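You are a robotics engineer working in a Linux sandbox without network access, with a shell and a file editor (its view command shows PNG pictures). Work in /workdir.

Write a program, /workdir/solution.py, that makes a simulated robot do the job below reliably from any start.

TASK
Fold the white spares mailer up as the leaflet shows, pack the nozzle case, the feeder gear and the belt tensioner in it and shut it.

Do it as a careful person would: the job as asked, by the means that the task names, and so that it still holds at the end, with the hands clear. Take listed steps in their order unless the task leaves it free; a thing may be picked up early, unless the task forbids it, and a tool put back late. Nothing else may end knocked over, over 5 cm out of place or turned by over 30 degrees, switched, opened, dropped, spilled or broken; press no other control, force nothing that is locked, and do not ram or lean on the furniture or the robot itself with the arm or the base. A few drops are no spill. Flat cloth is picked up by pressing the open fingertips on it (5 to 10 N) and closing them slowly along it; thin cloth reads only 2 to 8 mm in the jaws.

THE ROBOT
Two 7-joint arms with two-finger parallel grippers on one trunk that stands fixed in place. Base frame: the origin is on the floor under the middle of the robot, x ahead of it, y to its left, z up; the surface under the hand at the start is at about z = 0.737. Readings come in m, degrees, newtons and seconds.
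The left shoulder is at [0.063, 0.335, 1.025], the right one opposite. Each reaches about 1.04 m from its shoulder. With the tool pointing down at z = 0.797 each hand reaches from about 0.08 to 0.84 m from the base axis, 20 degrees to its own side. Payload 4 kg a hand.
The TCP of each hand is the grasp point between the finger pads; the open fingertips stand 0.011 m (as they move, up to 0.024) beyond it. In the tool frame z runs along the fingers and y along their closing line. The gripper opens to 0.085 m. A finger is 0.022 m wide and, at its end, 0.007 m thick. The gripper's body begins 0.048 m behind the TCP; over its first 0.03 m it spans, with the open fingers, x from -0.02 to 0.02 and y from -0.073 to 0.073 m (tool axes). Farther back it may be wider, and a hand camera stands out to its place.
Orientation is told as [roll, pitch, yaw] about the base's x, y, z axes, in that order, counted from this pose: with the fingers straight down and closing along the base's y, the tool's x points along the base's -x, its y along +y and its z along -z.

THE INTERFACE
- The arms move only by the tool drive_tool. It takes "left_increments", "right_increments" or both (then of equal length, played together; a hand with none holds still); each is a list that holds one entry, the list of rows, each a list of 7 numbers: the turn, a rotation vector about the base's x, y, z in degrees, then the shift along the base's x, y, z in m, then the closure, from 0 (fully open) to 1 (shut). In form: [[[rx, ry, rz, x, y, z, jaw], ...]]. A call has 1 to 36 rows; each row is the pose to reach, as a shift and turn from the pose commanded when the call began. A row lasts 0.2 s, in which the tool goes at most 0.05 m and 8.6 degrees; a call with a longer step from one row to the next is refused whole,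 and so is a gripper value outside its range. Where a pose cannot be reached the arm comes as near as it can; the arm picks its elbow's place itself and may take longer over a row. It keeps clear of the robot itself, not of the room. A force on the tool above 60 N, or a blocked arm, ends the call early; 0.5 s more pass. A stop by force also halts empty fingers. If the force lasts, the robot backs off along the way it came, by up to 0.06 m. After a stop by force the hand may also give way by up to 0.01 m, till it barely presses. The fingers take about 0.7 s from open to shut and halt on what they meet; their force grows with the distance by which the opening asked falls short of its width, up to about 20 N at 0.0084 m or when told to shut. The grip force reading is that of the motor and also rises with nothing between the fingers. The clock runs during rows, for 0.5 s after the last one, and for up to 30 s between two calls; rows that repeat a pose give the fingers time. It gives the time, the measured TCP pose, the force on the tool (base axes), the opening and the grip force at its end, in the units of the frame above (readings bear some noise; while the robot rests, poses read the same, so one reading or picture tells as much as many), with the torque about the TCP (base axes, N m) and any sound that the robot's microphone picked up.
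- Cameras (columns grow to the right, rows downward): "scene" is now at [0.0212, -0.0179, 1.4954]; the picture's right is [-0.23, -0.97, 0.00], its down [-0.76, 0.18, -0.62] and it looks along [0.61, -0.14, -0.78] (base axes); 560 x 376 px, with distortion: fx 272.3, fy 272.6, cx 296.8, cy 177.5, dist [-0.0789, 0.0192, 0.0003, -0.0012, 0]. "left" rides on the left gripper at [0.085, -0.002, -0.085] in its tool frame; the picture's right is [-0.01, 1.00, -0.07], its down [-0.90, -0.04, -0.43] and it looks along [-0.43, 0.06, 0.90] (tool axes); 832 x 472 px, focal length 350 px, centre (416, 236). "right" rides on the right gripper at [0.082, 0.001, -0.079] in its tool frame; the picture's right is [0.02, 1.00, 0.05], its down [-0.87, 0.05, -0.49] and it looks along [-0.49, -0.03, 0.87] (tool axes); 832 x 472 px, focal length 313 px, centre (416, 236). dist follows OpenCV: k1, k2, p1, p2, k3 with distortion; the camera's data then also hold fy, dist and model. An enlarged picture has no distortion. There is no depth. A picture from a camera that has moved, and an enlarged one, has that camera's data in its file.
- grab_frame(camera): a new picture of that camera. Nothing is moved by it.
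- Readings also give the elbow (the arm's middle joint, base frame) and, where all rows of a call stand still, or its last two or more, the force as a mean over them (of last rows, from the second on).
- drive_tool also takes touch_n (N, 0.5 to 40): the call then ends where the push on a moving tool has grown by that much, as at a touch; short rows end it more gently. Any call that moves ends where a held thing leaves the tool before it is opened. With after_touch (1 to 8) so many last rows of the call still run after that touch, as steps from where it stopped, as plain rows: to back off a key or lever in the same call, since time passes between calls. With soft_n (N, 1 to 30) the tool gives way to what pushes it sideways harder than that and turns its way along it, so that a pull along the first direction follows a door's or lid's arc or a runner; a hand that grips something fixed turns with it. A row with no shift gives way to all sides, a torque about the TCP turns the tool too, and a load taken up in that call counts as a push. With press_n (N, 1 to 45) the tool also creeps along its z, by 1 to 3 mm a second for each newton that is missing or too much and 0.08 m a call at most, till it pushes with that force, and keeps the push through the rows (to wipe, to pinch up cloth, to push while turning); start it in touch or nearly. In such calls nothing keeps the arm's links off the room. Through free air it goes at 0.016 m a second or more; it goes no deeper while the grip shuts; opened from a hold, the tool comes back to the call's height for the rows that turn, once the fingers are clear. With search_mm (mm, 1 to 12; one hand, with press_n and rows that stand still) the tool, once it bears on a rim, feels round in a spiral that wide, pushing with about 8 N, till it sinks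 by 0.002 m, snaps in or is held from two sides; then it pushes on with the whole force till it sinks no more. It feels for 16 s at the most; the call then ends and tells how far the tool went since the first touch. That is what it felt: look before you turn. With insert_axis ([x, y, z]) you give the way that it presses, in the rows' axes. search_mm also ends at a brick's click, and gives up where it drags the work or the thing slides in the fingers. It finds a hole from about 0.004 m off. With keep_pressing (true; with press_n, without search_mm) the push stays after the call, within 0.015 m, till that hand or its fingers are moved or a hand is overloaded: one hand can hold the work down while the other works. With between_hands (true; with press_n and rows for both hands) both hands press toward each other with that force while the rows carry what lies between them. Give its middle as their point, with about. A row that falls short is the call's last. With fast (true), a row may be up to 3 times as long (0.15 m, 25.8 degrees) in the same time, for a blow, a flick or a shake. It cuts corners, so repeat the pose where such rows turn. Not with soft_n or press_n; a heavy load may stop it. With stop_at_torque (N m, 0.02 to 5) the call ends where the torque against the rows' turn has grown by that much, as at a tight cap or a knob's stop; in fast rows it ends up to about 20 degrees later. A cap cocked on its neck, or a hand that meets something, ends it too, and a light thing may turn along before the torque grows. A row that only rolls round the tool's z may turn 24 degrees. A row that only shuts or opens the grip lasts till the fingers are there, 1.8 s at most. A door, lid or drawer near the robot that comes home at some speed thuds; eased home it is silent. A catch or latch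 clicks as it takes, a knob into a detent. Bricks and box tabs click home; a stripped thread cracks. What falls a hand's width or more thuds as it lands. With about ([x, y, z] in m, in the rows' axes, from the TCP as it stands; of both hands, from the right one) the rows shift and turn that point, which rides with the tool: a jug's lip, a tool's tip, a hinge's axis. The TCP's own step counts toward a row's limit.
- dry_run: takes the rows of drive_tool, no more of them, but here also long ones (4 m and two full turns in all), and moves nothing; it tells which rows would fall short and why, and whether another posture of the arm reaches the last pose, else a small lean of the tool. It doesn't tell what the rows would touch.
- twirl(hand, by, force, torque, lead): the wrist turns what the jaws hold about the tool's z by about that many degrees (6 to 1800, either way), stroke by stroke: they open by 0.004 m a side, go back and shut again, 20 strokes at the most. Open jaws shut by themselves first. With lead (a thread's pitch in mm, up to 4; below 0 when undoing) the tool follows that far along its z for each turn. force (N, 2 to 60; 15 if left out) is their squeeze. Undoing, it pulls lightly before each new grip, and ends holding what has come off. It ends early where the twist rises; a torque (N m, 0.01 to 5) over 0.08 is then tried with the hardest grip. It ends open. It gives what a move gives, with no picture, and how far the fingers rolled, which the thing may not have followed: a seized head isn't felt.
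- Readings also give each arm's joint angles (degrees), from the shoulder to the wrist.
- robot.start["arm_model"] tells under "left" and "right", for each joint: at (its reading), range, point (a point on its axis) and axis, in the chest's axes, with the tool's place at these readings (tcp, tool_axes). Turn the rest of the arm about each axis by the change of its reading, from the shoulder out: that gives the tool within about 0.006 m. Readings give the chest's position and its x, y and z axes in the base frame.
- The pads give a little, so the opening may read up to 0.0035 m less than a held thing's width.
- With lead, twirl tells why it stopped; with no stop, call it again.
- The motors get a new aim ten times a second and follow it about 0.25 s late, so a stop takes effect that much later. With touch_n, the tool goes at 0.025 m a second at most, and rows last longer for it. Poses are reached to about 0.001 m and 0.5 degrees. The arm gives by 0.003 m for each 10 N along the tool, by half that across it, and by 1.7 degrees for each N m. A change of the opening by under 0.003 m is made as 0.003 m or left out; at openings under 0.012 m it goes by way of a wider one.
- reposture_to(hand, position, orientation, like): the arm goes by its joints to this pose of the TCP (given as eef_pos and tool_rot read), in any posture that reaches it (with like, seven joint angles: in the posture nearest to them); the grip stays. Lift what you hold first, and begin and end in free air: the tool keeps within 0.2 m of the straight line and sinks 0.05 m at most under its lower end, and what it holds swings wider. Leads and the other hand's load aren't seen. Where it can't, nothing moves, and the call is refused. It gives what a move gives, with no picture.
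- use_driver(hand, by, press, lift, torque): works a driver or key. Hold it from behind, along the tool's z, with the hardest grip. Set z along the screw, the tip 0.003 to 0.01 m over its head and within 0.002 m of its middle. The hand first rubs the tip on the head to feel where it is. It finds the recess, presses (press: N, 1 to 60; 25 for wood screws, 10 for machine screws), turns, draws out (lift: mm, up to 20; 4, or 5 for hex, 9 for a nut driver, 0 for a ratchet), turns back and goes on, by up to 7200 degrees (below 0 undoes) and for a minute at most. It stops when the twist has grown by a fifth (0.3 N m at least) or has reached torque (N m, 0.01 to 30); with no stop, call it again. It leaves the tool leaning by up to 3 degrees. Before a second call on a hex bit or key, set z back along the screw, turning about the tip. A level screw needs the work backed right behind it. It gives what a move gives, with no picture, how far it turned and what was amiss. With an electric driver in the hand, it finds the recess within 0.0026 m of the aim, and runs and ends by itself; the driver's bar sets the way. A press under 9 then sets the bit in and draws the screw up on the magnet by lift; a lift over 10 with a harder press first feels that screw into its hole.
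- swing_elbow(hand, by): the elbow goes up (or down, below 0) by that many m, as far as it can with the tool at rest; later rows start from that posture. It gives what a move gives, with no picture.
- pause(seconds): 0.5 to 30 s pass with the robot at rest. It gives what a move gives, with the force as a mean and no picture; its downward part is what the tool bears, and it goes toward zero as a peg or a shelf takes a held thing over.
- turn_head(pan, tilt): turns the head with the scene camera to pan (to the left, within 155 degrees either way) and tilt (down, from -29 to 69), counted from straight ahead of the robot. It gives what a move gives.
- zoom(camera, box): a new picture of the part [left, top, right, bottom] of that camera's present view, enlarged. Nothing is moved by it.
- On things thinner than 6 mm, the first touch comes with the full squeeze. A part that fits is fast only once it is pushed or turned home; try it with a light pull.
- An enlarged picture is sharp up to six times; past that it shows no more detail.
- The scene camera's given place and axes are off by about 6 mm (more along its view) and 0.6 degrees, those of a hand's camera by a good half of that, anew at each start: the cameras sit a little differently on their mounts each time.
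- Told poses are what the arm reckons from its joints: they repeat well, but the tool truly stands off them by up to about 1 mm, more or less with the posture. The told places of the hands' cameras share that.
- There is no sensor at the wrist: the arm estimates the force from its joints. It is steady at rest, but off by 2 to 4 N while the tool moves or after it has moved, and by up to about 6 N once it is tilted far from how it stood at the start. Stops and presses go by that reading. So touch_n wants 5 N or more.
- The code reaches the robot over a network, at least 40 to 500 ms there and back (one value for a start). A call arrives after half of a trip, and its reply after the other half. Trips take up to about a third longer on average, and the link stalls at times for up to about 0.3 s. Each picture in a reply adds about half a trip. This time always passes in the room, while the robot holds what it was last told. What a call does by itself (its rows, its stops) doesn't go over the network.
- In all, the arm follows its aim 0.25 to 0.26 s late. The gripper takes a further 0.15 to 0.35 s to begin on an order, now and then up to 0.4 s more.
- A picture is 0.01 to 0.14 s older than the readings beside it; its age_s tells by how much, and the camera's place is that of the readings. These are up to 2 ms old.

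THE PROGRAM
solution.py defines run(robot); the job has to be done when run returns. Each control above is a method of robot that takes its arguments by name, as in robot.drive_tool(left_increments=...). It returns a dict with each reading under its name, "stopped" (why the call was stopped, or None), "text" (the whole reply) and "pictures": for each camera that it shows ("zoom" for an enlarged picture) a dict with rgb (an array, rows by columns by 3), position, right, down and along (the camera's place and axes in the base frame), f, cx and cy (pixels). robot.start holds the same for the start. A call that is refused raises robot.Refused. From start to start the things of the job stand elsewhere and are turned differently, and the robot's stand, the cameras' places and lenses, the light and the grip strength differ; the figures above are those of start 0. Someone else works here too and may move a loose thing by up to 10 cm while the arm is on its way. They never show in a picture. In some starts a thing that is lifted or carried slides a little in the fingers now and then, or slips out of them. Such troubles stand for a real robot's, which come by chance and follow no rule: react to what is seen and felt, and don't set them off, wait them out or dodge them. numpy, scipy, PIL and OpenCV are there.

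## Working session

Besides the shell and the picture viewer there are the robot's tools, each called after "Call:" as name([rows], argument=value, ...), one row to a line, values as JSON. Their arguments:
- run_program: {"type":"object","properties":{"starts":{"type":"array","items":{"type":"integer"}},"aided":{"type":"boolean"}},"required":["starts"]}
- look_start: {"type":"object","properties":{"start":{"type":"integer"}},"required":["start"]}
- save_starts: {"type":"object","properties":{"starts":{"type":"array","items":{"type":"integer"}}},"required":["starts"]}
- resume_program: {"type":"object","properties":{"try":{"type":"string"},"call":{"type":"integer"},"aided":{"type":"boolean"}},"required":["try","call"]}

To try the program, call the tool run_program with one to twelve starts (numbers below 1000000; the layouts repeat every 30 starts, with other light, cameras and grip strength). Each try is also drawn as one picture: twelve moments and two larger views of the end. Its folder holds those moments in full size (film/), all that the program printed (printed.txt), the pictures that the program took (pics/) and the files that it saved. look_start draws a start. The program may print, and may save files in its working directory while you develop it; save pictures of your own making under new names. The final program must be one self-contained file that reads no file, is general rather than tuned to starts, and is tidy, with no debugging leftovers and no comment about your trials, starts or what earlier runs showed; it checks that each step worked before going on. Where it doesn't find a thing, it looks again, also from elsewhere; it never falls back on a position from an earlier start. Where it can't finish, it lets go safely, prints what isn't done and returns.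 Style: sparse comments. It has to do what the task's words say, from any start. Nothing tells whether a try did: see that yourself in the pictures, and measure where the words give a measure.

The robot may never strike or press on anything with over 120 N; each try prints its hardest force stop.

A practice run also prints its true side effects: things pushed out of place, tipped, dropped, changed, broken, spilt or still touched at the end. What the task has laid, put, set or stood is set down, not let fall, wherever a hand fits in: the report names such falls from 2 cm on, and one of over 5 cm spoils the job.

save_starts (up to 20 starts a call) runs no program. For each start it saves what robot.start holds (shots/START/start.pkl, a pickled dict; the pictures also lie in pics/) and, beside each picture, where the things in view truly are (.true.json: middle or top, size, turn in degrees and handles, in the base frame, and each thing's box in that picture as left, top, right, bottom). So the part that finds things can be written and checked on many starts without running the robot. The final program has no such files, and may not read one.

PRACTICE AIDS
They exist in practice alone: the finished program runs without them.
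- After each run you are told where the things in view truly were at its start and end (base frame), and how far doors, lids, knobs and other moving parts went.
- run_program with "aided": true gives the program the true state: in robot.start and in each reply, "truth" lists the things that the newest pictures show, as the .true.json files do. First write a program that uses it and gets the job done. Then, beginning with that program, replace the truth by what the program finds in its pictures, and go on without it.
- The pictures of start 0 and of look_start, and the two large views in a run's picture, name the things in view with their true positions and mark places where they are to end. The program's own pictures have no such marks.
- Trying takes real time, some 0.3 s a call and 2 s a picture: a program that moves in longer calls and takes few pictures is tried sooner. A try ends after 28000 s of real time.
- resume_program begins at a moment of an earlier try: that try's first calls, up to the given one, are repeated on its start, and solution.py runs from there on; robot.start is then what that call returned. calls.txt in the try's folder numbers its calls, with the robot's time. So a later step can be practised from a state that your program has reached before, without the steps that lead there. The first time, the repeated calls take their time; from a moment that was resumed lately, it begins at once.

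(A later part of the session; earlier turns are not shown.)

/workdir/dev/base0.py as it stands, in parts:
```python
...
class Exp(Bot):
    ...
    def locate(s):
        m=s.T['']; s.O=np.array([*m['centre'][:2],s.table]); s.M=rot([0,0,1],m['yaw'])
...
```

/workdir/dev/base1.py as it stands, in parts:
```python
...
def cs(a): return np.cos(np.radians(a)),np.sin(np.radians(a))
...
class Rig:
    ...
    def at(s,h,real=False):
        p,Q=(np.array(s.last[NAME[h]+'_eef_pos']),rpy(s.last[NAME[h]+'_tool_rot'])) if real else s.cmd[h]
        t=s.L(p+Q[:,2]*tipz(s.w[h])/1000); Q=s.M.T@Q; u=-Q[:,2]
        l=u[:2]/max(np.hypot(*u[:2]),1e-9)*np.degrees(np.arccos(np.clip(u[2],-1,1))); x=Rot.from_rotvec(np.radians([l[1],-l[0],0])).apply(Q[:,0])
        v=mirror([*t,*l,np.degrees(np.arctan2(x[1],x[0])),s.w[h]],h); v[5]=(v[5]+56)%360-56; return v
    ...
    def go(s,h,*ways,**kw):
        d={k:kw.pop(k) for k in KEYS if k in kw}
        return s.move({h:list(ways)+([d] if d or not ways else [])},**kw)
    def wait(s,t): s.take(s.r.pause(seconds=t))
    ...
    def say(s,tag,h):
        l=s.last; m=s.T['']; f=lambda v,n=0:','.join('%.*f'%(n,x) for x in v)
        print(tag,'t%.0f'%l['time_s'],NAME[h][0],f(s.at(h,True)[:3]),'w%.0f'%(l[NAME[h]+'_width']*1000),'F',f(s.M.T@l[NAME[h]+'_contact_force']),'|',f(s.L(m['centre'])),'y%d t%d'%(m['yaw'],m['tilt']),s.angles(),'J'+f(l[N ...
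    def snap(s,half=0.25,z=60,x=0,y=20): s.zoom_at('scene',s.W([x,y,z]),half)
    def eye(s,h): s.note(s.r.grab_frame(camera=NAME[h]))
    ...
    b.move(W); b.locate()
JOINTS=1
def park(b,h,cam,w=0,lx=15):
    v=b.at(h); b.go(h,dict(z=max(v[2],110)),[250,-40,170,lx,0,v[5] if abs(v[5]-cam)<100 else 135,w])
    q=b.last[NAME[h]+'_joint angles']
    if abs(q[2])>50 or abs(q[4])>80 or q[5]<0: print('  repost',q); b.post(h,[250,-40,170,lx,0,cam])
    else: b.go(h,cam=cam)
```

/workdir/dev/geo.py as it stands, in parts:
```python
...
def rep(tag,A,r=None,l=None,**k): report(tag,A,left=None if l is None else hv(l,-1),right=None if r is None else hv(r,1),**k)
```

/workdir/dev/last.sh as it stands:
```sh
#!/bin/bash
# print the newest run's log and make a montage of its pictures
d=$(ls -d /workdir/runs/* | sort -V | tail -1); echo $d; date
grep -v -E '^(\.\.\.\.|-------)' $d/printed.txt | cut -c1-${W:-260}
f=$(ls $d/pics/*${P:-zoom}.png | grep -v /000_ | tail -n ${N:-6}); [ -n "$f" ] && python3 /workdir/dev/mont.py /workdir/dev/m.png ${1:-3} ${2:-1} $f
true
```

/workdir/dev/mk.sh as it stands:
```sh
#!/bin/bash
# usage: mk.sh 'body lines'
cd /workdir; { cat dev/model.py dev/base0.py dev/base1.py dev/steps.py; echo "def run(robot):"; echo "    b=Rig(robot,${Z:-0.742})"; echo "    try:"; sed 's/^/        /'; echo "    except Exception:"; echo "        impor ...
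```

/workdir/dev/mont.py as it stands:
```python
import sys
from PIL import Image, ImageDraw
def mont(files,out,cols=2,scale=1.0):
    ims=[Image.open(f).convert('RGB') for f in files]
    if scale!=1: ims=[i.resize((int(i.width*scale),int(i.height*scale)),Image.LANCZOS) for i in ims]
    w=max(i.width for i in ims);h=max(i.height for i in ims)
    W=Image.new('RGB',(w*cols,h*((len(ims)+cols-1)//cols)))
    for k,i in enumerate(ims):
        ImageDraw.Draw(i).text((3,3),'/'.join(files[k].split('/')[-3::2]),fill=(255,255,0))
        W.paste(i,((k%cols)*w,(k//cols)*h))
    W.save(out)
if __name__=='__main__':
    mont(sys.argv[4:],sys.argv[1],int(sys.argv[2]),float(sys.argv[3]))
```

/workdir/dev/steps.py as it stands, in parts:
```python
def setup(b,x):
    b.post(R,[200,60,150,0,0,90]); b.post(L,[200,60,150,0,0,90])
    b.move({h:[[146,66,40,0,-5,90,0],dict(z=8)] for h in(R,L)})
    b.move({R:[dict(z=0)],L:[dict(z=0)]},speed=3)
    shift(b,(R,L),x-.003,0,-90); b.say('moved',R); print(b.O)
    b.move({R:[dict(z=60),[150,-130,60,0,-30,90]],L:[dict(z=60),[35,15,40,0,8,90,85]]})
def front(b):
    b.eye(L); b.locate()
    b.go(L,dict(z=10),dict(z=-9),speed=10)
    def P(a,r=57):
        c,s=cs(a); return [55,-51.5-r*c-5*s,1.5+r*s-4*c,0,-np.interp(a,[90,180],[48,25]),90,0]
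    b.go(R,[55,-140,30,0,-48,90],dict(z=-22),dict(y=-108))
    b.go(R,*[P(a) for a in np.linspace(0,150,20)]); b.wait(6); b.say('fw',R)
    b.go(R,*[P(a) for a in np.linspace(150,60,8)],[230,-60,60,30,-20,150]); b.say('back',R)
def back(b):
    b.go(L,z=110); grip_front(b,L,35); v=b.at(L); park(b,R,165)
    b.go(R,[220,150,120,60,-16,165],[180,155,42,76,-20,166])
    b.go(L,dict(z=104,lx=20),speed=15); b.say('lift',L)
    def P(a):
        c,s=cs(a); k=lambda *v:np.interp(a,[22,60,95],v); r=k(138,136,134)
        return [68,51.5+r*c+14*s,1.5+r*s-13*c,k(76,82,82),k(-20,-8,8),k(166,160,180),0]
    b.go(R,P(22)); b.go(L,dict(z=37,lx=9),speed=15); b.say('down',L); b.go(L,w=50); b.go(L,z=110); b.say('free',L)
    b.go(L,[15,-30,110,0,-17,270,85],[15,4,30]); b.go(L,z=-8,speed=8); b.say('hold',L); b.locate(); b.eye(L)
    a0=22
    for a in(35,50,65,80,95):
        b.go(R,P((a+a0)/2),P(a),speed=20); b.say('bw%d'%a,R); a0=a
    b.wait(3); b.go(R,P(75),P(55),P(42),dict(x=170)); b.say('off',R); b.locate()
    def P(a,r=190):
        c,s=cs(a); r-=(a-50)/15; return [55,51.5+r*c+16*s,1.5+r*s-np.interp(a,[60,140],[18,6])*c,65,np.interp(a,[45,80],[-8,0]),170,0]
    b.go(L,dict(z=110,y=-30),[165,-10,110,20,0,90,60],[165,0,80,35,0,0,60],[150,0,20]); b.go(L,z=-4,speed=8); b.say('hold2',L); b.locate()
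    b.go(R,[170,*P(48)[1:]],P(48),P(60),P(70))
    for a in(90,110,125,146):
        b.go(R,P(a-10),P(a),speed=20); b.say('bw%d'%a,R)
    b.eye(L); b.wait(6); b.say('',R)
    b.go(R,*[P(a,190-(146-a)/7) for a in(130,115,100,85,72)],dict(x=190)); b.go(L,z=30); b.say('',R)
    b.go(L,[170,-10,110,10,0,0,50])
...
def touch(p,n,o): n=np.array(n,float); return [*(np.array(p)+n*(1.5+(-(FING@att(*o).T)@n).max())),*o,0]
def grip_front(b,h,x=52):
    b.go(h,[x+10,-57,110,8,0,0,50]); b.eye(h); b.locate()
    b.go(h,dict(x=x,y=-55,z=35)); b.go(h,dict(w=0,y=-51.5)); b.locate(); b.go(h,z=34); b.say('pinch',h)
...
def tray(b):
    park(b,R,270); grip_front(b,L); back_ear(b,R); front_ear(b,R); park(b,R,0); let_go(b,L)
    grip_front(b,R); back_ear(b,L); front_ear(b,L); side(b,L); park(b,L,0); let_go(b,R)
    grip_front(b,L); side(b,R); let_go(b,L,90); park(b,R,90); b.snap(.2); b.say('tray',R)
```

```bash
cd /workdir && cat solution.py | tail -30; cat runs/025_start21/printed.txt | cut -c1-200; ls runs/025_start21 runs/025_start21/film; ls start0 start0/pics; cat shots/21/pics/000_scene.true.json | head -c 3000
```

```text
        c,s=cs(e); k=lambda *v:np.interp(e,[0,45,90,120,155],v)
        return touch([90+33*c,k(52,52,54,56,57)+-33*s,k(22,22,24,24,22)],[s,c,0],(k(48,52,45,30,10),k(0,-10,-15,-17,-20),270))
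    b.go(h,[175,0,40,48,0,270,0],[175,78,25],P(-15))
    for a,c in((0,45),(60,90),(105,120),(135,160)): b.go(h,*[P(e) for e in np.linspace(a,c,4)])
    b.wait(5); b.go(h,P(140),P(120),P(100),P(80),P(65),dict(x=170,z=60)); b.say(' ',h)
def side(b,h):
    o=-h; v=b.at(o)
    def F(x,z,l,w=0): c,s=cs(l); return [x+w/2*c,-8,z-w/2*s,l,-3,270,w]
    b.go(h,F(265,60,45),F(265,8,45)); b.go(o,dict(z=v[2]+14,lx=v[3]+9,x=v[0]+5),speed=6,turn=3); b.say('roll',h)
    b.go(h,F(222,8,45)); b.go(o,v,speed=6,turn=3); b.say('on',h); b.locate()
    def A(a): c,s=cs(a); r=np.interp(a,[10,60],[129,120]); return F(93+r*c+10*s,max(8,1.5+r*s-12*c),np.interp(a,[30,90],[45,30]))
    for a in(30,60,90): b.go(h,A(a-20),A(a-10),A(a),speed=12)
    def C(f,l,w=0,d=46,k=2):
        c,s=cs(f); c2,s2=cs(f/2); return F(93-7*s2-d*s+k*c,70.5+7*c2+d*c+k*s,l,w)
    b.go(h,C(15,25,k=9)); b.go(h,C(15,25,75,k=9),speed=6); b.say('open',h)
    for f,k in((50,6),(75,5),(100,3)): b.go(h,C(f-12,22,75,k=k),C(f,20,75,k=k),speed=8)
    for f,l,w in((105,14,56),(120,9,50),(135,5,42),(150,2,34),(165,0,23),(178,0,13)): b.go(h,C(f,l,w),speed=3); f>160 and b.say('roll%d'%f,h)
    b.go(h,x=89.5,w=0); b.say('squeeze',h); b.go(h,w=40); b.go(h,z=90); b.go(h,w=0,y=0); b.eye(h); b.say('let',h); b.go(h,dict(z=76),dict(z=64),speed=4); b.say('press',h); b.go(h,z=110,y=-20); b.say('up',h)
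def let_go(b,h,cam=270): b.go(h,w=50); b.go(h,z=110); park(b,h,cam)
def tray(b):
    park(b,R,270); grip_front(b,L); back_ear(b,R); front_ear(b,R); park(b,R,0); let_go(b,L)
    grip_front(b,R); back_ear(b,L); front_ear(b,L); side(b,L); park(b,L,0); let_go(b,R)
    grip_front(b,L); side(b,R); let_go(b,L,90); park(b,R,90); b.snap(.2); b.say('tray',R)
def run(robot):
    b=Rig(robot,0.742)
    try:
        b.say('',R); back(b); tray(b)
    except Exception:
        import traceback; print(traceback.format_exc()[-500:])
    print('-'*1500)
 t46 r 228,-67,60 w0 F -0,-0,-0 | 0,0,1 y-89 t0 fw=83 J18,125,93,-43,-30
pinch t53 l 36,-52,22 w3 F -1,-0,3 | 0,0,2 y-90 t0 fw=90 J14,90,-26,44,-98
  repost [24.9, 32.3, 40.9, 93.3, 141.8, -69.7, -91.5]
lift t72 l 35,-53,91 w3 F 1,-1,1 | 5,-2,69 y-90 t17 fw=79 J6,94,-34,46,-88
down t75 l 36,-52,25 w3 F 1,0,3 | -1,-2,20 y-89 t16 fw=106 rlw=5 J13,91,-27,43,-97
free t77 l 36,-52,98 w50 F 1,-1,1 | -1,-2,22 y-90 t14 fw=83 low=2 rlw=4 J16,87,-24,52,-101
hold t88 l 16,4,6 w86 F -8,-11,44 | -2,2,1 y-88 t0 bw=22 low=1 l=4 rlw=40 J-30,89,61,40,96
bw35 t89 r 68,171,70 w0 F 6,4,-3 | 0,1,1 y-88 t0 bw=36 rlw=46 J-40,54,-47,60,121
bw50 t90 r 69,149,98 w0 F 7,3,-3 | 0,1,1 y-88 t0 bw=50 l=6 J-40,55,-47,64,115
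bw65 t91 r 68,121,120 w0 F 5,3,-1 | 0,1,1 y-88 t0 bw=64 rlw=40 J-38,59,-48,68,113
bw80 t92 r 68,88,134 w0 F 6,3,0 | 0,1,1 y-88 t0 bw=78 rlw=33 J-39,61,-45,71,116
bw95 t92 r 68,53,137 w0 F 6,3,-0 | 0,1,1 y-88 t0 bw=93 rlw=25 J-39,63,-42,74,121
off t100 r 169,163,84 w0 F 4,1,-0 | 0,1,1 y-88 t0 bw=45 l=1 rlw=21 J-37,47,-44,74,115
hold2 t112 l 151,-2,7 w66 F -2,-7,46 | -0,-6,2 y-88 t0  J-7,93,-46,45,-52
bw90 t116 r 55,69,191 w0 F 7,3,2 | -1,1,16 y-88 t6 bw=86 low=3 lwt=5 l=4 J-34,73,-42,62,105
bw110 t118 r 56,4,180 w0 F 9,2,2 | -1,1,16 y-88 t6 bw=108 lbe=-2 l=6 J-38,89,-44,54,113
bw125 t120 r 55,-42,158 w0 F 3,2,0 | -1,1,2 y-88 t0 bw=121 low=-0 lwt=3 J-39,99,-47,48,121
bw146 t121 r 55,-91,109 w0 F 4,3,1 | -1,1,2 y-88 t0 l=16 rbe=-2 rlw=18 J-41,109,-50,39,132
 t128 r 55,-91,109 w0 F 5,2,1 | 0,1,2 y-88 t0 fw=81 lbe=-4 J-41,109,-50,40,132
   (left tool)
 t133 r 190,123,166 w0 F 4,1,1 | 0,2,2 y-88 t0 bw=79 lbe=-1 lwt=1 l=4 J-30,52,-36,80,104
pinch t147 l 51,-51,35 w3 F 1,-2,4 | 0,0,1 y-88 t0 bw=76 fw=90 J13,91,-24,44,-101
  t164 r 171,27,60 w0 F 3,0,-1 | -1,1,2 y-88 t0 rbe=88 rlw=59 J-78,94,44,39,159
fe t176 r 67,-24,29 w0 F -1,0,1 | -1,0,1 y-88 t0 bw=75 rfe=152 J-52,93,51,45,118
  t178 r 150,-25,59 w0 F 2,0,0 | -1,0,2 y-88 t0 rfe=89 J-65,100,47,40,136
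pinch t204 r 51,-51,35 w3 F -1,-1,1 | 0,0,2 y-88 t0  J2,91,-12,42,-105
  t220 l 170,27,61 w0 F 2,-0,-1 | 0,0,2 y-88 t0 bw=68 lbe=88 J-73,101,41,30,157
fe t232 l 66,-23,29 w0 F -0,1,2 | 1,-0,1 y-88 t0 lfe=150 J-43,94,44,40,118
  t233 l 151,-25,60 w0 F 1,0,0 | 0,0,2 y-88 t0 lfe=88 J-58,105,40,33,135
roll t236 l 265,-8,8 w0 F 1,-0,1 | 0,0,21 y-88 t9 fw=88 row=7 J-75,94,44,50,162
on t239 l 222,-8,8 w0 F 0,1,-1 | 0,1,2 y-88 t0 fw=90 liw=4 low=9 lwt=5 row=1 J-74,96,45,44,157
open t247 l 123,-8,108 w75 F 1,2,1 | -0,-1,2 y-88 t0 lbe=90 lfe=90 liw=6 low=90 lwt=6 J-69,95,43,47,131
roll165 t258 l 83,-8,28 w24 F 2,0,4 | -0,-1,1 y-88 t0 liw=82 lwt=80 J-50,83,51,60,115
roll178 t259 l 87,-9,26 w17 F 4,-0,4 | -1,-1,1 y-88 t0 liw=94 lwt=77 J-50,84,51,59,115
squeeze t261 l 90,-9,27 w9 F 0,-2,7 | -0,-1,1 y-88 t0 liw=110 lwt=70 J-50,84,51,59,115
let t264 l 90,-1,90 w0 F 0,-0,1 | -0,-1,1 y-88 t0  J-54,79,47,67,119
press t266 l 86,-0,74 w0 F -0,-3,18 | -0,-1,1 y-88 t0 lfe=88 liw=69 low=53 lwt=48 J-52,80,48,65,118
up t267 l 90,-21,110 w0 F 2,0,2 | -0,-1,2 y-88 t0 lbe=88 liw=63 low=51 lwt=44 J-54,82,46,67,118
pinch t293 l 50,-51,35 w3 F 2,-1,1 | 0,1,2 y-88 t1 low=48 J0,92,-11,41,-111
roll t296 r 265,-8,8 w0 F 4,-1,-1 | 0,0,20 y-88 t10 fw=85 J-78,86,44,57,166
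on t299 r 223,-8,8 w0 F 3,-0,1 | 0,1,2 y-88 t0 fw=90 riw=5 row=10 rwt=5 J-77,90,45,52,162
open t307 r 123,-9,109 w76 F 0,0,1 | -0,-1,2 y-88 t0 rbe=90 riw=6 rlw=95 row=90 rwt=7 J-72,91,46,53,134
roll165 t319 r 84,-8,28 w24 F -2,1,2 | -0,-1,2 y-88 t0 riw=74 rlw=59 rwt=88 J-53,82,54,62,118
roll178 t320 r 88,-8,27 w18 F -3,-1,5 | 1,-1,2 y-88 t0 riw=89 rwt=80 J-54,83,54,61,118
squeeze t322 r 90,-8,27 w9 F -1,-2,6 | 0,0,2 y-88 t0 riw=109 rwt=71 J-54,83,54,62,118
let t325 r 90,-0,90 w0 F -2,-0,-1 | -0,-1,2 y-88 t0 riw=105 rwt=75 J-57,78,50,69,122
   heard click
press t327 r 89,0,73 w0 F 1,-2,14 | 0,0,2 y-88 t0 riw=98 rwt=81 J-56,79,51,67,122
up t328 r 91,-20,110 w0 F -1,-0,2 | -0,-1,2 y-88 t0  J-58,81,48,69,121
tray t342 r 250,-40,170 w0 F 0,0,0 | 0,0,1 y-88 t0  J-27,89,-1,60,-3
--------------------------------------------------------------------------------------------------------------------------------------------------------------------------------------------------------
runs/025_start21:
calls.txt
film
film.png
pics
printed.txt
solution.py

runs/025_start21/film:
00_41s.png
01_68s.png
02_85s.png
03_107s.png
04_127s.png
05_150s.png
06_170s.png
07_207s.png
08_231s.png
09_272s.png
10_304s.png
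11_342s.png
start0:
pics

start0/pics:
000_left.json
000_left.png
000_right.json
000_right.png
000_scene.json
000_scene.png
{"time_s": 0.0, "things": [{"name": "white spares mailer", "centre": [0.596, -0.07, 0.743], "size": [0.186, 0.103, 0.003], "yaw": -84.0, "tilt": 0, "foot_top_z": [0.742, 0.745], "box": [220, 156, 290, 201]}, {"name": "nozzle case", "centre": [0.775, 0.205, 0.75], "size": [0.059, 0.038, 0.015], "yaw": 95.0, "tilt": 0, "foot_top_z": [0.742, 0.757], "box": [148, 146, 169, 161]}, {"name": "white spares mailer inside", "top": [0.6, -0.069, 0.745], "size": [0.142, 0.076], "yaw": -84.0}, {"name": "feeder gear", "centre": [0.678, -0.369, 0.751], "size": [0.046, 0.046, 0.017], "yaw": 49.0, "tilt": 0, "foot_top_z": [0.742, 0.759], "box": [331, 129, 346, 143]}, {"name": "belt tensioner", "centre": [0.565, -0.376, 0.75], "size": [0.057, 0.025, 0.017], "yaw": 6.0, "tilt": 0, "foot_top_z": [0.742, 0.759], "box": [348, 152, 362, 170]}, {"name": "white spares mailer left wall top", "centre": [0.578, 0.095, 0.743], "moves": "turns", "axis": [0.99, 0.11, 0.0], "pivot": [0.578, 0.092, 0.743], "now": -0.0, "shut_open": [90.0, 0.0], "box": [196, 182, 206, 209]}, {"name": "white spares mailer left outer wall", "centre": [0.582, 0.058, 0.743], "moves": "turns", "axis": [0.99, 0.11, 0.0], "pivot": [0.586, 0.023, 0.743], "now": -0.0, "shut_open": [90.0, 0.0], "box": [197, 174, 229, 210]}, {"name": "white spares mailer left inner wall", "centre": [0.574, 0.132, 0.743], "handles": [[0.571, 0.158, 0.743]], "moves": "turns", "axis": [0.99, 0.11, 0.0], "pivot": [0.578, 0.099, 0.743], "now": -0.0, "shut_open": [90.0, 0.0], "box": [173, 183, 203, 216]}, {"name": "white spares mailer left front ear", "centre": [0.5, 0.033, 0.743], "handles": [[0.502, 0.05, 0.743]], "moves": "turns",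 "axis": [0.99, 0.11, 0.0], "pivot": [0.5, 0.01, 0.743], "now": -0.0, "shut_open": [90.0, 0.0], "box": [216, 201, 237, 222]}, {"name": "white spares mailer left back ear", "centre": [0.668, 0.052, 0.743], "handles": [[0.662, 0.068, 0.743]], "moves": "turns", "axis": [0.99, 0.11, 0.0], "pivot": [0.672, 0.029, 0.743], "now": 0.0, "shut_open": [90.0, 0.0], "box": [202, 159, 221, 178]}, {"name": "white spares mailer front wall", "centre": [0.511, -0.079, 0.743], "moves": "turns", "axis": [-0.11, 0.99, 0.0], "pivot": [0.545, -0.075, 0.743], "now": -0.0, "shut_open": [90.0, 0.0], "box": [231, 180, 299, 220]}, {"name": "white spares mailer back wall", "centre": [0.682, -0.06, 0.743], "moves": "turns", "axis": [0.11, -0.99, 0.0], "pivot": [0.647, -0.064, 0.743], "now": -0.0, "shut_open": [90.0, 0.0], "box": [216, 141, 277, 174]}, {"name": "white spares mailer left lid wing", "centre": [0.753, 0.056, 0.743], "handles": [[0.759, 0.083, 0.743]], "moves": "turns", "axis": [0.99, 0.11, 0.0], "pivot": [0.755, 0.03, 0.743], "now": 0.0, "shut_open": [90.0, 0.0], "box": [195, 138, 217, 158]}, {"name": "white spares mailer lid", "centre": [0.765, -0.051, 0.743], "moves": "turns", "axis": [0.11, -0.99, 0.0], "pivot": [0.716, -0.056, 0.743], "now": -0.0, "shut_open": [90.0, 0.0], "box": [210, 123, 267, 157]}, {"name": "w
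```

View /workdir/start0/pics/000_scene.png

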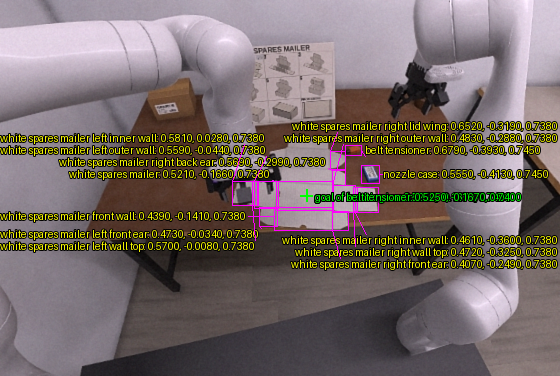

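View /workdir/runs/025_start21/film.png

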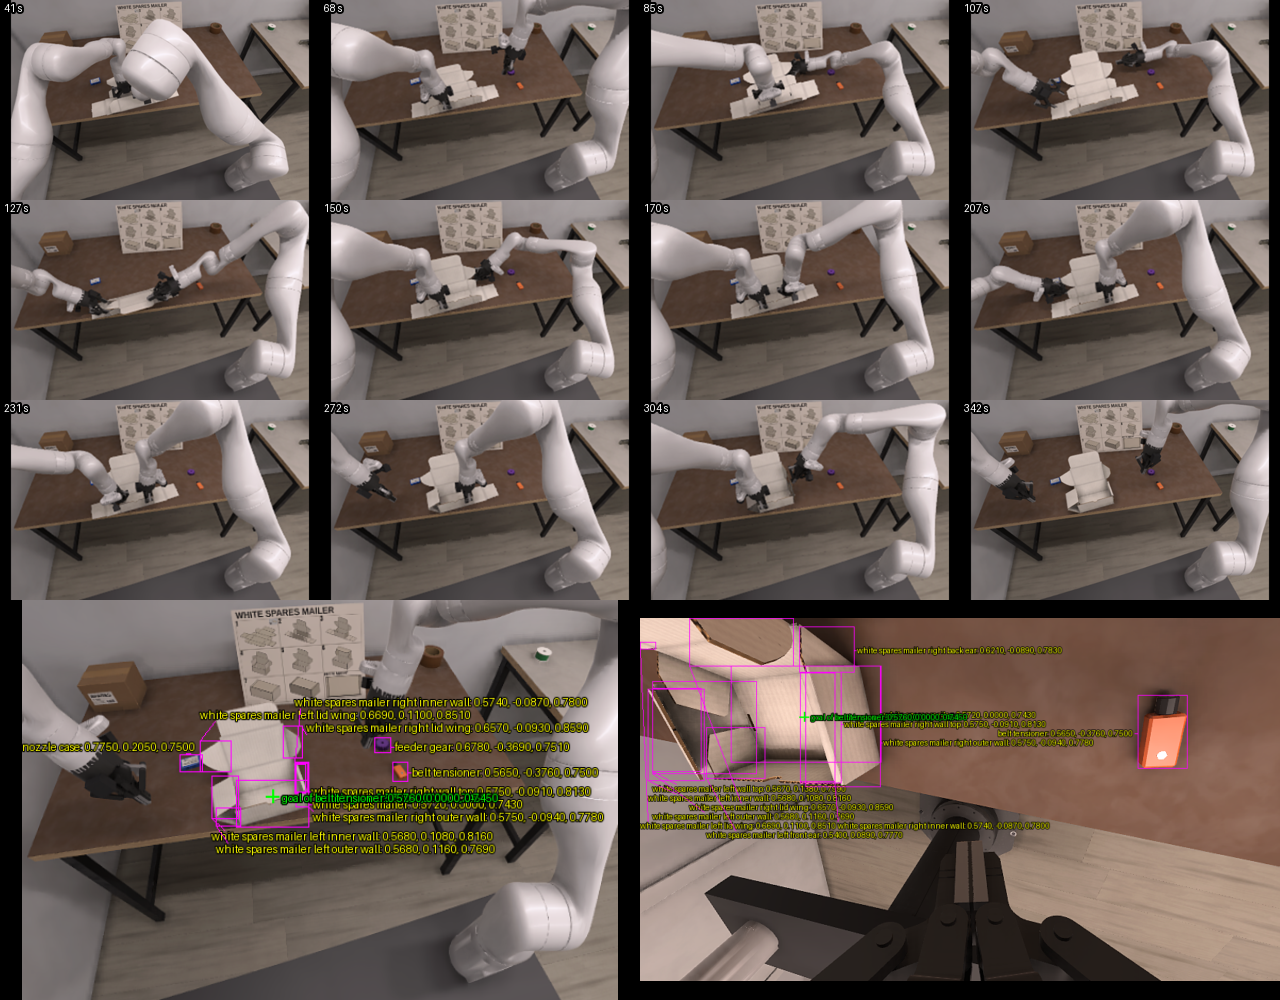

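```bash
cd /workdir
cat dev/edges.json | head -c 1500; cat > /tmp/g.py <<'E'
exec(open('/workdir/dev/geo.py').read()); exec(open('/workdir/dev/steps.py').read())
def P(a,r=192):
    c,s=cs(a); k=lambda *v:np.interp(a,[10,30,60,95],v)
    return [56,51.5+r*c+14*s,1.5+r*s-k(20,20,18,14)*c,k(62,66,70,70),k(-26,-20,-6,8),k(160,160,165,180),0]
for a in(12,20,30,45,60,80,95): rep('%d'%a,dict(bw=a,fw=83),P(a),[15,4,3,0,-17,270,85],skip=('base',))
def Q(a,r):
    c,s=cs(a); k=lambda *v:np.interp(a,[80,100,120,147],v)
    return touch([k(56,50,30,20),51.5+r*c,1.5+r*s],[0,s,-c],(k(62,60,45,35),k(22,12,0,-5),180))
for a,r in((100,190),(103,150),(106,120),(110,95),(120,85),(135,80),(147,80),(110,80),(90,90),(78,100)): rep('%d'%a,dict(bw=a,fw=83),Q(a,r),[160,0,3,25,0,0,70],skip=('base','low','lwt','liw'))
E
python3 /tmp/g.py
```

```text
{"0": [0.44, 9.0], "1": [0.455, 2.0], "2": [0.455, 13.5], "3": [0.473, -14.5], "4": [0.449, 2.5], "5": [0.455, -7.5], "6": [0.485, 13.0], "7": [0.455, 6.5], "8": [0.428, -8.5], "9": [0.494, -8.5], "10": [0.521, 13.0], "11": [0.413, -10.0], "12": [0.491, -2.5], "13": [0.431, -0.5], "14": [0.416, 9.5], "15": [0.494, -15.0], "16": [0.428, -10.5], "17": [0.431, 8.0], "18": [0.458, 9.0], "19": [0.479, -9.5], "20": [0.476, 7.5], "21": [0.494, 6.0], "22": [0.41, -3.0], "23": [0.446, 4.5], "24": [0.395, -1.0], "25": [0.434, -3.0], "26": [0.518, -2.0], "27": [0.482, 12.5], "28": [0.437, -12.5], "29": [0.407, 6.5]}12 | L j4 80 j6 32 j7 130: foll+/base 3, foll+/table 6, body/fw 12 | R j4 35 j6 51 j7 112: link-/rlw -10, foll-/lid -9, foll-/tuck -8 | LR 103 box/link-
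20 | L j4 80 j6 32 j7 130: foll+/base 3, foll+/table 6, body/fw 12 | R j4 34 j6 55 j7 108: foll-/lid -9, foll-/tuck -8, foll-/rlw -6 | LR 108 box/link-
30 | L j4 80 j6 32 j7 130: foll+/base 3, foll+/table 6, body/fw 12 | R j4 35 j6 59 j7 104: foll-/tuck -8, foll-/lid -6, foll-/rlw -2 | LR 109 box/link-
45 | L j4 80 j6 32 j7 130: foll+/base 3, foll+/table 6, body/fw 12 | R j4 34 j6 66 j7 98: fing-/tuck -7, foll-/lid 1, foll-/rlw 8 | LR 111 box/link-
60 | L j4 80 j6 32 j7 130: foll+/base 3, foll+/table 6, body/fw 12 | R j4 38 j6 72 j7 96: foll-/tuck -7, fing-/lid 7, foll-/rlw 17 | LR 93 body/link-
80 | L j4 80 j6 32 j7 130: foll+/base 3, foll+/table 6, body/fw 12 | R j4 48 j6 75 j7 103: foll-/tuck -8, fing-/lid 11, link+/rlw 24 | LR 67 body/foll-
95 | L j4 80 j6 32 j7 130: foll+/base 3, foll+/table 6, box/lid 11 | R j4 57 j6 76 j7 109: foll-/tuck -3, fing+/lid 12, foll-/rlw 27 | LR 49 box/fing+
100 | L j4 81 j6 45 j7 -73: foll+/liw 1, foll+/lwt 3, foll-/table 5 | R j4 54 j6 78 j7 100: foll-/tuck -3, fing+/lid 11, link-/rlw 31 | LR 210 box/fing+
103 | L j4 81 j6 45 j7 -73: foll+/liw 1, foll+/lwt 3, foll-/table 5 | R j4 58 j6 73 j7 103: foll-/lid -4, foll-/tuck -2, foll-/rlw -0 | LR 184 box/fing+
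106 | L j4 81 j6 45 j7 -73: foll+/liw 1, foll+/lwt 3, foll-/table 5 | R j4 60 j6 68 j7 105: link-/rlw -10, foll-/lid -4, link-/tuck -0 | LR 160 box/fing+
110 | L j4 81 j6 45 j7 -73: foll+/liw 1, foll+/lwt 3, foll-/table 5 | R j4 64 j6 62 j7 106: link-/rlw -15, link-/lid -4, body/tuck 7 | LR 139 box/fing+
120 | L j4 81 j6 45 j7 -73: foll+/liw 1, foll+/lwt 3, foll-/table 5 | R j4 74 j6 49 j7 106: link-/rlw -11, link-/lid -8, link-/tuck -4 | LR 138 body/fing+
135 | L j4 81 j6 45 j7 -73: foll+/liw 1, foll+/lwt 3, foll-/table 5 | R j4 81 j6 40 j7 103: fing-/lid -0, link-/rlw 1, fing+/bw 6 | LR 128 link-/fing+
147 | L j4 81 j6 45 j7 -73: foll+/liw 1, foll+/lwt 3, foll-/table 5 | R j4 86 j6 32 j7 98: fing-/lid -0, fing+/bw 5, link-/fw 13 | LR 122 foll-/fing+
110 | L j4 81 j6 45 j7 -73: foll+/liw 1, foll+/lwt 3, foll-/table 5 | R j4 62 j6 62 j7 107: link-/rlw -17, link-/lid -4, fing-/bw 4 | LR 134 box/fing+
90 | L j4 81 j6 45 j7 -73: foll+/liw 1, foll+/lwt 3, foll-/table 5 | R j4 31 j6 88 j7 97: link-/rlw -17, foll-/lid -3, fing+/bw 10 | LR 174 box/fing+
78 | L j4 81 j6 45 j7 -73: foll+/liw 1, foll+/lwt 3, foll-/table 5 | R j4 2 j6 116 j7 72 FAIL172: link-/rlw -18, foll-/lid -5, fing+/bw 16 | LR 179 box/fing+
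```

```bash
cd /workdir && python3 - <<'E'
import re
s=open('dev/steps.py').read()
a=s.index('def back(b):'); c=s.index('FING=')
s=s[:a]+'''def TK(a,r=192):
    c,s=cs(a); k=lambda *v:np.interp(a,[10,30,60,95,118],v)
    return [k(56,56,55,54,52),51.5+r*c+k(20,20,22,19,17)*s,1.5+r*s-k(22,24,22,16,12)*c,k(67,69,72,68,55),k(-22,-18,-5,10,16),k(160,160,165,180,180),0]
def LOW(a,r=80):
    c,s=cs(a); k=lambda *v:np.interp(a,[118,147],v)
    return touch([k(30,20),51.5+r*c,1.5+r*s],[0,s,-c],(k(40,35),k(17,0),180))
def back(b):
    b.go(L,z=110); grip_front(b,L,35); v=b.at(L); park(b,R,165)
    b.go(R,[220,160,120,60,-20,160],[170,215,32,67,-22,160])
    b.go(L,dict(z=104,lx=20),speed=15); b.say('lift',L)
    b.go(R,TK(14)); b.say('in',R); b.go(L,dict(z=36,lx=9),speed=15); b.say('down',L); b.go(L,w=50); b.go(L,z=110); b.say('free',L)
    b.go(L,[15,-30,110,0,-17,270,85],[15,4,30]); b.go(L,z=-8,speed=8); b.say('hold',L); b.locate(); b.eye(L)
    a0=14
    for a in(30,50,75,95):
        b.go(R,TK((a+a0)/2),TK(a),speed=20); b.say('bw%d'%a,R); a0=a
    b.wait(2); b.go(R,TK(75),TK(55),TK(38),dict(x=130,y=200)); b.say('off',R); b.locate()
    b.go(L,dict(z=110,y=-30),[175,-10,110,20,0,90,70],[175,0,80,22,0,0,70],[160,0,20]); b.go(L,z=-7,speed=8); b.say('hold2',L); b.locate()
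    b.go(R,TK(40),*[TK(a) for a in np.linspace(50,118,7)],speed=25); b.say('118',R)
    b.go(R,LOW(119,180),LOW(120),speed=20); b.say('low',R)
    for a in(130,140,150): b.go(R,LOW(a),speed=6); b.eye(L); b.say('bw%d'%a,R)
    b.wait(5); b.snap()
    b.go(R,LOW(135),LOW(120),LOW(119,180),speed=20); b.say('',R)
    b.go(R,*[TK(a) for a in np.linspace(118,65,6)],dict(x=190)); b.go(L,z=30); b.say('',R)
    b.go(L,[175,-10,110,10,0,0,50]); b.wait(5); b.say('',R)
'''+s[c:]
open('dev/steps.py','w').write(s)
E
sed -i 's/^JOINTS=1/JOINTS=0/' dev/base1.py
sed -n 1,16p runs/025_start21/calls.txt | cut -c1-100
dev/mk.sh <<'E'
setup(b,0.575); front(b); back(b)
E
```

```text
1 8.2 s reposture_to
2 17.2 s reposture_to
3 18.8 s drive_tool
4 19.9 s drive_tool
5 22.9 s drive_tool
6 25.8 s drive_tool
7 25.8 s grab_frame
8 27.6 s drive_tool
9 29.9 s drive_tool
10 34.4 s drive_tool
11 41.0 s pause
12 45.8 s drive_tool
13 45.8 s grab_frame
14 47.0 s drive_tool
15 50.1 s drive_tool
16 50.2 s grab_frame
```

Call:
run_program(starts=[21], aided=true)

```text
start 21: the program ran to its end; ended at 142 s after 55 calls; force stops 0; side effects: none; picture: runs/026_start21/film.png
truly, at the start (base frame, m): white spares mailer middle [0.596, -0.07, 0.743], turned -84.0 degrees; nozzle case middle [0.775, 0.205, 0.75], turned 95.0 degrees; white spares mailer inside top [0.6, -0.069, 0.745], turned -84.0 degrees; feeder gear middle [0.678, -0.369, 0.751], turned 49.0 degrees; belt tensioner middle [0.565, -0.376, 0.75], turned 6.0 degrees; white spares mailer left wall top middle [0.578, 0.095, 0.743], turned to -0.0 degrees (shut 90.0, open 0.0); white spares mailer left outer wall middle [0.582, 0.058, 0.743], turned to -0.0 degrees (shut 90.0, open 0.0); white spares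 mailer left inner wall middle [0.574, 0.132, 0.743], turned to -0.0 degrees (shut 90.0, open 0.0); white spares mailer left front ear middle [0.5, 0.033, 0.743], turned to -0.0 degrees (shut 90.0, open 0.0); white spares mailer left back ear middle [0.668, 0.052, 0.743], turned to 0.0 degrees (shut 90.0, open 0.0); white spares mailer front wall middle [0.511, -0.079, 0.743], turned to -0.0 degrees (shut 90.0, open 0.0); white spares mailer back wall middle [0.682, -0.06, 0.743], turned to -0.0 degrees (shut 90.0, open 0.0); white spares mailer left lid wing middle [0.753, 0.056, 0.743], turned to 0.0 degrees (shut 90.0, open 0.0); white spares mailer lid middle [0.765, -0.051, 0.743], turned to -0.0 degrees (shut 90.0, open 0.0); white spares mailer right front ear middle [0.524, -0.191, 0.743], turned to -0.0 degrees (shut 90.0, open 0.0); white spares mailer right outer wall middle [0.61, -0.197, 0.743], turned to -0.0 degrees (shut 90.0, open 0.0)
truly, at the end (base frame, m): white spares mailer middle [0.572, -0.004, 0.743], turned -90.0 degrees; nozzle case middle [0.775, 0.205, 0.75], turned 95.0 degrees; white spares mailer inside top [0.576, -0.004, 0.745], turned -90.0 degrees; feeder gear middle [0.678, -0.369, 0.751], turned 49.0 degrees; belt tensioner middle [0.565, -0.376, 0.75], turned 6.0 degrees; white spares mailer left lid wing middle [0.636, 0.104, 0.861], turned to -0.0 degrees (shut 90.0, open 0.0); white spares mailer left front ear middle [0.516, 0.109, 0.776], turned to -0.8 degrees (shut 90.0, open 0.0); white spares mailer left wall top middle [0.572, 0.162, 0.744], turned to -0.4 degrees (shut 90.0, open 0.0); white spares mailer left inner wall middle [0.572, 0.199, 0.744], turned to 0.4 degrees (shut 90.0, open 0.0); white spares mailer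 left back ear middle [0.63, 0.109, 0.776], turned to -6.0 degrees (shut 90.0, open 0.0); white spares mailer left outer wall middle [0.572, 0.124, 0.744], turned to 0.0 degrees (shut 90.0, open 0.0); white spares mailer right lid wing middle [0.636, -0.111, 0.861], turned to -1.1 degrees (shut 90.0, open 0.0); white spares mailer lid middle [0.636, -0.004, 0.862], turned to 1.4 degrees (shut 90.0, open 0.0); white spares mailer right back ear middle [0.63, -0.116, 0.776], turned to -6.0 degrees (shut 90.0, open 0.0); white spares mailer front wall middle [0.516, -0.003, 0.777], turned to 82.3 degrees (shut 90.0, open 0.0); white spares mailer tuck flap middle [0.643, -0.004, 0.942], turned to 1.1 degrees (shut 90.0, open 0.0)
truly, parts that move: white spares mailer left wall top turns from 90 (shut) to 0 (open) degrees: -0 at the start, -0.4 to 0.3 on the way, -0.4 at the end; white spares mailer left outer wall turns from 90 (shut) to 0 (open) degrees: -0 at the start, -0 to 0.9 on the way, 0 at the end; white spares mailer left inner wall turns from 90 (shut) to 0 (open) degrees: -0 at the start, -0 to 0.5 on the way, 0.4 at the end; white spares mailer left front ear turns from 90 (shut) to 0 (open) degrees: -0 at the start, -13.8 to -0 on the way, -0.8 at the end; white spares mailer left back ear turns from 90 (shut) to 0 (open) degrees: 0 at the start, -18.8 to 0 on the way, -6 at the end; white spares mailer front wall turns from 90 (shut) to 0 (open) degrees: -0 at the start, -0 to 141.7 on the way, 82.3 at the end; white spares mailer back wall turns from 90 (shut) to 0 (open) degrees: -0 at the start, -0 to 144.7 on the way, 83.4 at the end; white spares mailer left lid wing turns from 90 (shut) to 0 (open) degrees: 0 at the start, 0 to 0 on the way, -0 at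 the end
0 w50 F 1,-0,1 | -0,-1,17 y-90 t16 fw=82 
hold t88 l 15,7,6 w86 F -2,-2,22 | -1,1,1 y-90 t0 bw=26 l=7 rlw=14 
bw30 t90 r 58,228,78 w0 F 5,4,-0 | 0,0,1 y-90 t0 bw=42 l=8 rlw=10 
bw50 t92 r 55,192,133 w0 F 6,2,-2 | 0,0,1 y-90 t0 bw=45 rlw=-1 
bw75 t94 r 54,121,182 w0 F 6,1,-1 | 0,0,1 y-90 t0 bw=68 tf=2 
bw95 t95 r 53,54,195 w0 F 5,3,-1 | 0,0,1 y-90 t0 bw=88 
off t100 r 129,200,101 w0 F 4,1,-1 | 0,0,1 y-90 t0 bw=41 l=1 
hold2 t112 l 160,2,6 w74 F -1,-3,23 | -0,-2,2 y-90 t0  
118 t117 r 52,-24,176 w0 F 5,3,1 | 0,0,2 y-90 t0 bw=112 l=7 
low t119 r 29,21,76 w0 F 3,3,2 | 0,0,2 y-90 t0 bw=119 l=3 
bw130 t120 r 25,8,70 w0 F 5,3,1 | 0,0,2 y-90 t0 bw=129 
bw140 t121 r 23,-1,62 w0 F 3,4,2 | -0,-1,2 y-90 t0 bw=137 lbe=-2 rbe=-2 
bw150 t122 r 22,-7,55 w0 F 5,6,7 | -0,-1,1 y-90 t0 bw=142 lbe=-9 l=8 rbe=-9 
 t131 r 29,-27,164 w0 F 3,2,0 | -0,-1,2 y-90 t0 bw=117 lbe=-6 l=2 
   (left tool)
 t136 r 189,152,166 w0 F 4,2,-1 | 1,-1,1 y-90 t0 bw=83 rbe=-6 
 t142 r 189,152,166 w0 F 4,2,-1 | 1,-1,1 y-90 t0  
------------------------------------------------------------------------------------------------------------------------------------------------------------------------------------------------------------------------------------------------------------------------------------------------------------------------------------------------------------------------------------------------------------------------------------------------------------------------------------------------------------------------------------------------------------------------------------------------------------------------------------------------------------------------------------------------------------------------------------------------------------------------------------------------------------------------------------------------------------------------------------------------------------------------------------------------------------------------------------------------------------------------------------------------------------------------------------------------------------------------------------------------------------------------------------------------------------------------------------------------------------------------------------------------------------------------------------------------------------------------------------------------------------------------------------------------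------------------------------------------------------------------------------------------------------------
```

```bash
cd /workdir && N=4 P='[mt]' dev/last.sh 2 0.7
```

```text
/workdir/runs/026_start21
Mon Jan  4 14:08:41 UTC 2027
moved t24 r 144,64,1 w0 F -1,-1,2 | 0,0,2 y-90 t0  
[ 0.573 -0.002  0.742]
fw t41 r 54,-5,36 w0 F -2,-6,5 | 2,4,1 y-89 t0 fw=142 lfe=-14 rfe=-14 
back t46 r 230,-61,60 w0 F 0,-2,-0 | 2,4,1 y-89 t0 fw=83 lfe=-1 rfe=-1 
pinch t53 l 34,-51,35 w3 F 1,-0,3 | 0,1,2 y-90 t0 fw=90 
  repost [24.9, 32.9, 41.2, 92.4, 141.9, -70.3, -91.9]
lift t71 l 34,-51,104 w3 F 1,1,1 | 8,-0,68 y-90 t17 fw=78 
in t73 r 57,243,26 w0 F 3,-1,-1 | 7,-0,71 y-90 t14 fw=82 rlw=2 
down t75 l 34,-51,36 w3 F 2,0,2 | -0,-1,17 y-90 t16 bw=2 fw=106 
free t77 l 34,-51,110 w50 F 1,-0,1 | -0,-1,17 y-90 t16 fw=82 
hold t88 l 15,7,6 w86 F -2,-2,22 | -1,1,1 y-90 t0 bw=26 l=7 rlw=14 
bw30 t90 r 58,228,78 w0 F 5,4,-0 | 0,0,1 y-90 t0 bw=42 l=8 rlw=10 
bw50 t92 r 55,192,133 w0 F 6,2,-2 | 0,0,1 y-90 t0 bw=45 rlw=-1 
bw75 t94 r 54,121,182 w0 F 6,1,-1 | 0,0,1 y-90 t0 bw=68 tf=2 
bw95 t95 r 53,54,195 w0 F 5,3,-1 | 0,0,1 y-90 t0 bw=88 
off t100 r 129,200,101 w0 F 4,1,-1 | 0,0,1 y-90 t0 bw=41 l=1 
hold2 t112 l 160,2,6 w74 F -1,-3,23 | -0,-2,2 y-90 t0  
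118 t117 r 52,-24,176 w0 F 5,3,1 | 0,0,2 y-90 t0 bw=112 l=7 
low t119 r 29,21,76 w0 F 3,3,2 | 0,0,2 y-90 t0 bw=119 l=3 
bw130 t120 r 25,8,70 w0 F 5,3,1 | 0,0,2 y-90 t0 bw=129 
bw140 t121 r 23,-1,62 w0 F 3,4,2 | -0,-1,2 y-90 t0 bw=137 lbe=-2 rbe=-2 
bw150 t122 r 22,-7,55 w0 F 5,6,7 | -0,-1,1 y-90 t0 bw=142 lbe=-9 l=8 rbe=-9 
 t131 r 29,-27,164 w0 F 3,2,0 | -0,-1,2 y-90 t0 bw=117 lbe=-6 l=2 
   (left tool)
 t136 r 189,152,166 w0 F 4,2,-1 | 1,-1,1 y-90 t0 bw=83 rbe=-6 
 t142 r 189,152,166 w0 F 4,2,-1 | 1,-1,1 y-90 t0  
```

```bash
cd /workdir && sed -i "s/print('-'\*1500)/print('-'*1000+'\\\\n')/" dev/mk.sh && sed -i "s/print('-'\*1000+'\\\\n')/print('-'*2400)/" dev/mk.sh && cat dev/mk.sh | tail -1 | cut -c200-; dev/mk.sh <<'E'
tray(b)
E
```

```text
; echo "        import traceback; print(traceback.format_exc()[-500:])"; echo "    print('-'*2400)"; } > solution.py
```

Call:
resume_program(try="026_start21", call=55, aided=true)

```text
start 21: the program ran to its end; ended at 354 s after 110 calls; force stops 0; side effects: spares right inner is still touched; picture: runs/027_start21/film.png
truly, at the start (base frame, m): white spares mailer middle [0.596, -0.07, 0.743], turned -84.0 degrees; nozzle case middle [0.775, 0.205, 0.75], turned 95.0 degrees; white spares mailer inside top [0.6, -0.069, 0.745], turned -84.0 degrees; feeder gear middle [0.678, -0.369, 0.751], turned 49.0 degrees; belt tensioner middle [0.565, -0.376, 0.75], turned 6.0 degrees; white spares mailer left wall top middle [0.578, 0.095, 0.743], turned to -0.0 degrees (shut 90.0, open 0.0); white spares mailer left outer wall middle [0.582, 0.058, 0.743], turned to -0.0 degrees (shut 90.0, open 0.0); white spares mailer left inner wall middle [0.574, 0.132, 0.743], turned to -0.0 degrees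 (shut 90.0, open 0.0); white spares mailer left front ear middle [0.5, 0.033, 0.743], turned to -0.0 degrees (shut 90.0, open 0.0); white spares mailer left back ear middle [0.668, 0.052, 0.743], turned to 0.0 degrees (shut 90.0, open 0.0); white spares mailer front wall middle [0.511, -0.079, 0.743], turned to -0.0 degrees (shut 90.0, open 0.0); white spares mailer back wall middle [0.682, -0.06, 0.743], turned to -0.0 degrees (shut 90.0, open 0.0); white spares mailer left lid wing middle [0.753, 0.056, 0.743], turned to 0.0 degrees (shut 90.0, open 0.0); white spares mailer lid middle [0.765, -0.051, 0.743], turned to -0.0 degrees (shut 90.0, open 0.0); white spares mailer right front ear middle [0.524, -0.191, 0.743], turned to -0.0 degrees (shut 90.0, open 0.0); white spares mailer right outer wall middle [0.61, -0.197, 0.743], turned to -0.0 degrees (shut 90.0, open 0.0)
truly, at the end (base frame, m): white spares mailer middle [0.537, -0.366, 0.767], turned 90.0 degrees; nozzle case middle [0.775, 0.205, 0.75], turned 95.0 degrees; white spares mailer inside top [0.533, -0.367, 0.769], turned 90.0 degrees; feeder gear middle [0.455, -0.462, 0.751], turned 49.0 degrees; belt tensioner middle [0.47, -0.373, 0.751], turned -33.0 degrees; white spares mailer right inner wall middle [0.534, -0.243, 0.883], turned to 31.3 degrees (shut 90.0, open 0.0); white spares mailer right wall top middle [0.535, -0.233, 0.848], turned to 24.9 degrees (shut 90.0, open 0.0); white spares mailer right lid wing middle [0.441, -0.287, 0.897], turned to 1.2 degrees (shut 90.0, open 0.0); white spares mailer right outer wall middle [0.536, -0.255, 0.817], turned to 39.2 degrees (shut 90.0, open 0.0); white spares mailer right front ear middle [0.569, -0.287, 0.824], turned to 88.9 degrees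 (shut 90.0, open 0.0); white spares mailer right back ear middle [0.494, -0.286, 0.825], turned to 85.8 degrees (shut 90.0, open 0.0); white spares mailer lid middle [0.44, -0.391, 0.872], turned to -0.2 degrees (shut 90.0, open 0.0); white spares mailer front wall middle [0.591, -0.375, 0.803], turned to 82.8 degrees (shut 90.0, open 0.0); white spares mailer back wall middle [0.472, -0.373, 0.796], turned to 69.9 degrees (shut 90.0, open 0.0); white spares mailer tuck flap middle [0.409, -0.409, 0.945], turned to 1.0 degrees (shut 90.0, open 0.0); white spares mailer left front ear middle [0.568, -0.463, 0.782], turned to 89.4 degrees (shut 90.0, open 0.0)
truly, parts that move: white spares mailer left wall top turns from 90 (shut) to 0 (open) degrees: -0 at the start, -0.4 to 76.5 on the way, 32.3 at the end; white spares mailer left outer wall turns from 90 (shut) to 0 (open) degrees: -0 at the start, -0 to 90.4 on the way, 40.5 at the end; white spares mailer left inner wall turns from 90 (shut) to 0 (open) degrees: -0 at the start, -0 to 110.7 on the way, 44.8 at the end; white spares mailer left front ear turns from 90 (shut) to 0 (open) degrees: -0 at the start, -13.8 to 153.2 on the way, 89.4 at the end; white spares mailer left back ear turns from 90 (shut) to 0 (open) degrees: 0 at the start, -18.8 to 152.2 on the way, 85.9 at the end; white spares mailer front wall turns from 90 (shut) to 0 (open) degrees: -0 at the start, -0 to 141.7 on the way, 82.8 at the end; white spares mailer back wall turns from 90 (shut) to 0 (open) degrees: -0 at the start, -0 to 144.7 on the way, 69.9 at the end; white spares mailer left lid wing turns from 90 (shut) to 0 (open) degrees: 0 at the start, -1.3 to 0 on the way, -1.2 at the end
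rwt=37 
tray t354 r 250,-40,171 w3 F 0,-1,0 | 362,-36,25 y90 t14 bw=70 fw=83 riw=31 row=39 rwt=25 
---------------------------------------------------------------------------------------------------------------------------------------------------------------------------------------------------------------------------------------------------------------------------------------------------------------------------------------------------------------------------------------------------------------------------------------------------------------------------------------------------------------------------------------------------------------------------------------------------------------------------------------------------------------------------------------------------------------------------------------------------------------------------------------------------------------------------------------------------------------------------------------------------------------------------------------------------------------------------------------------------------------------------------------------------------------------------------------------------------------------------------------------------------------------------------------------------------------------------------------------------------------------------------------------------------------------------------------------------------------------------------------------------------------------------------------------------------------------------------------------------------------------------------------------------------------------------------------------------------------------------------------------------------------------------------------------------------------------------------------------------------------------------------------------------------------------------------------------------------------------------------------------------------------------------------------------------------------------------------------------------------------------------------------------------------------------------------------------------------------------------------------------------------------------------------------------------------------------------------------------------------------------------------------------------------------------------------------------------------------------------------------------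---------------------------------------------------------------------------------------------------
```

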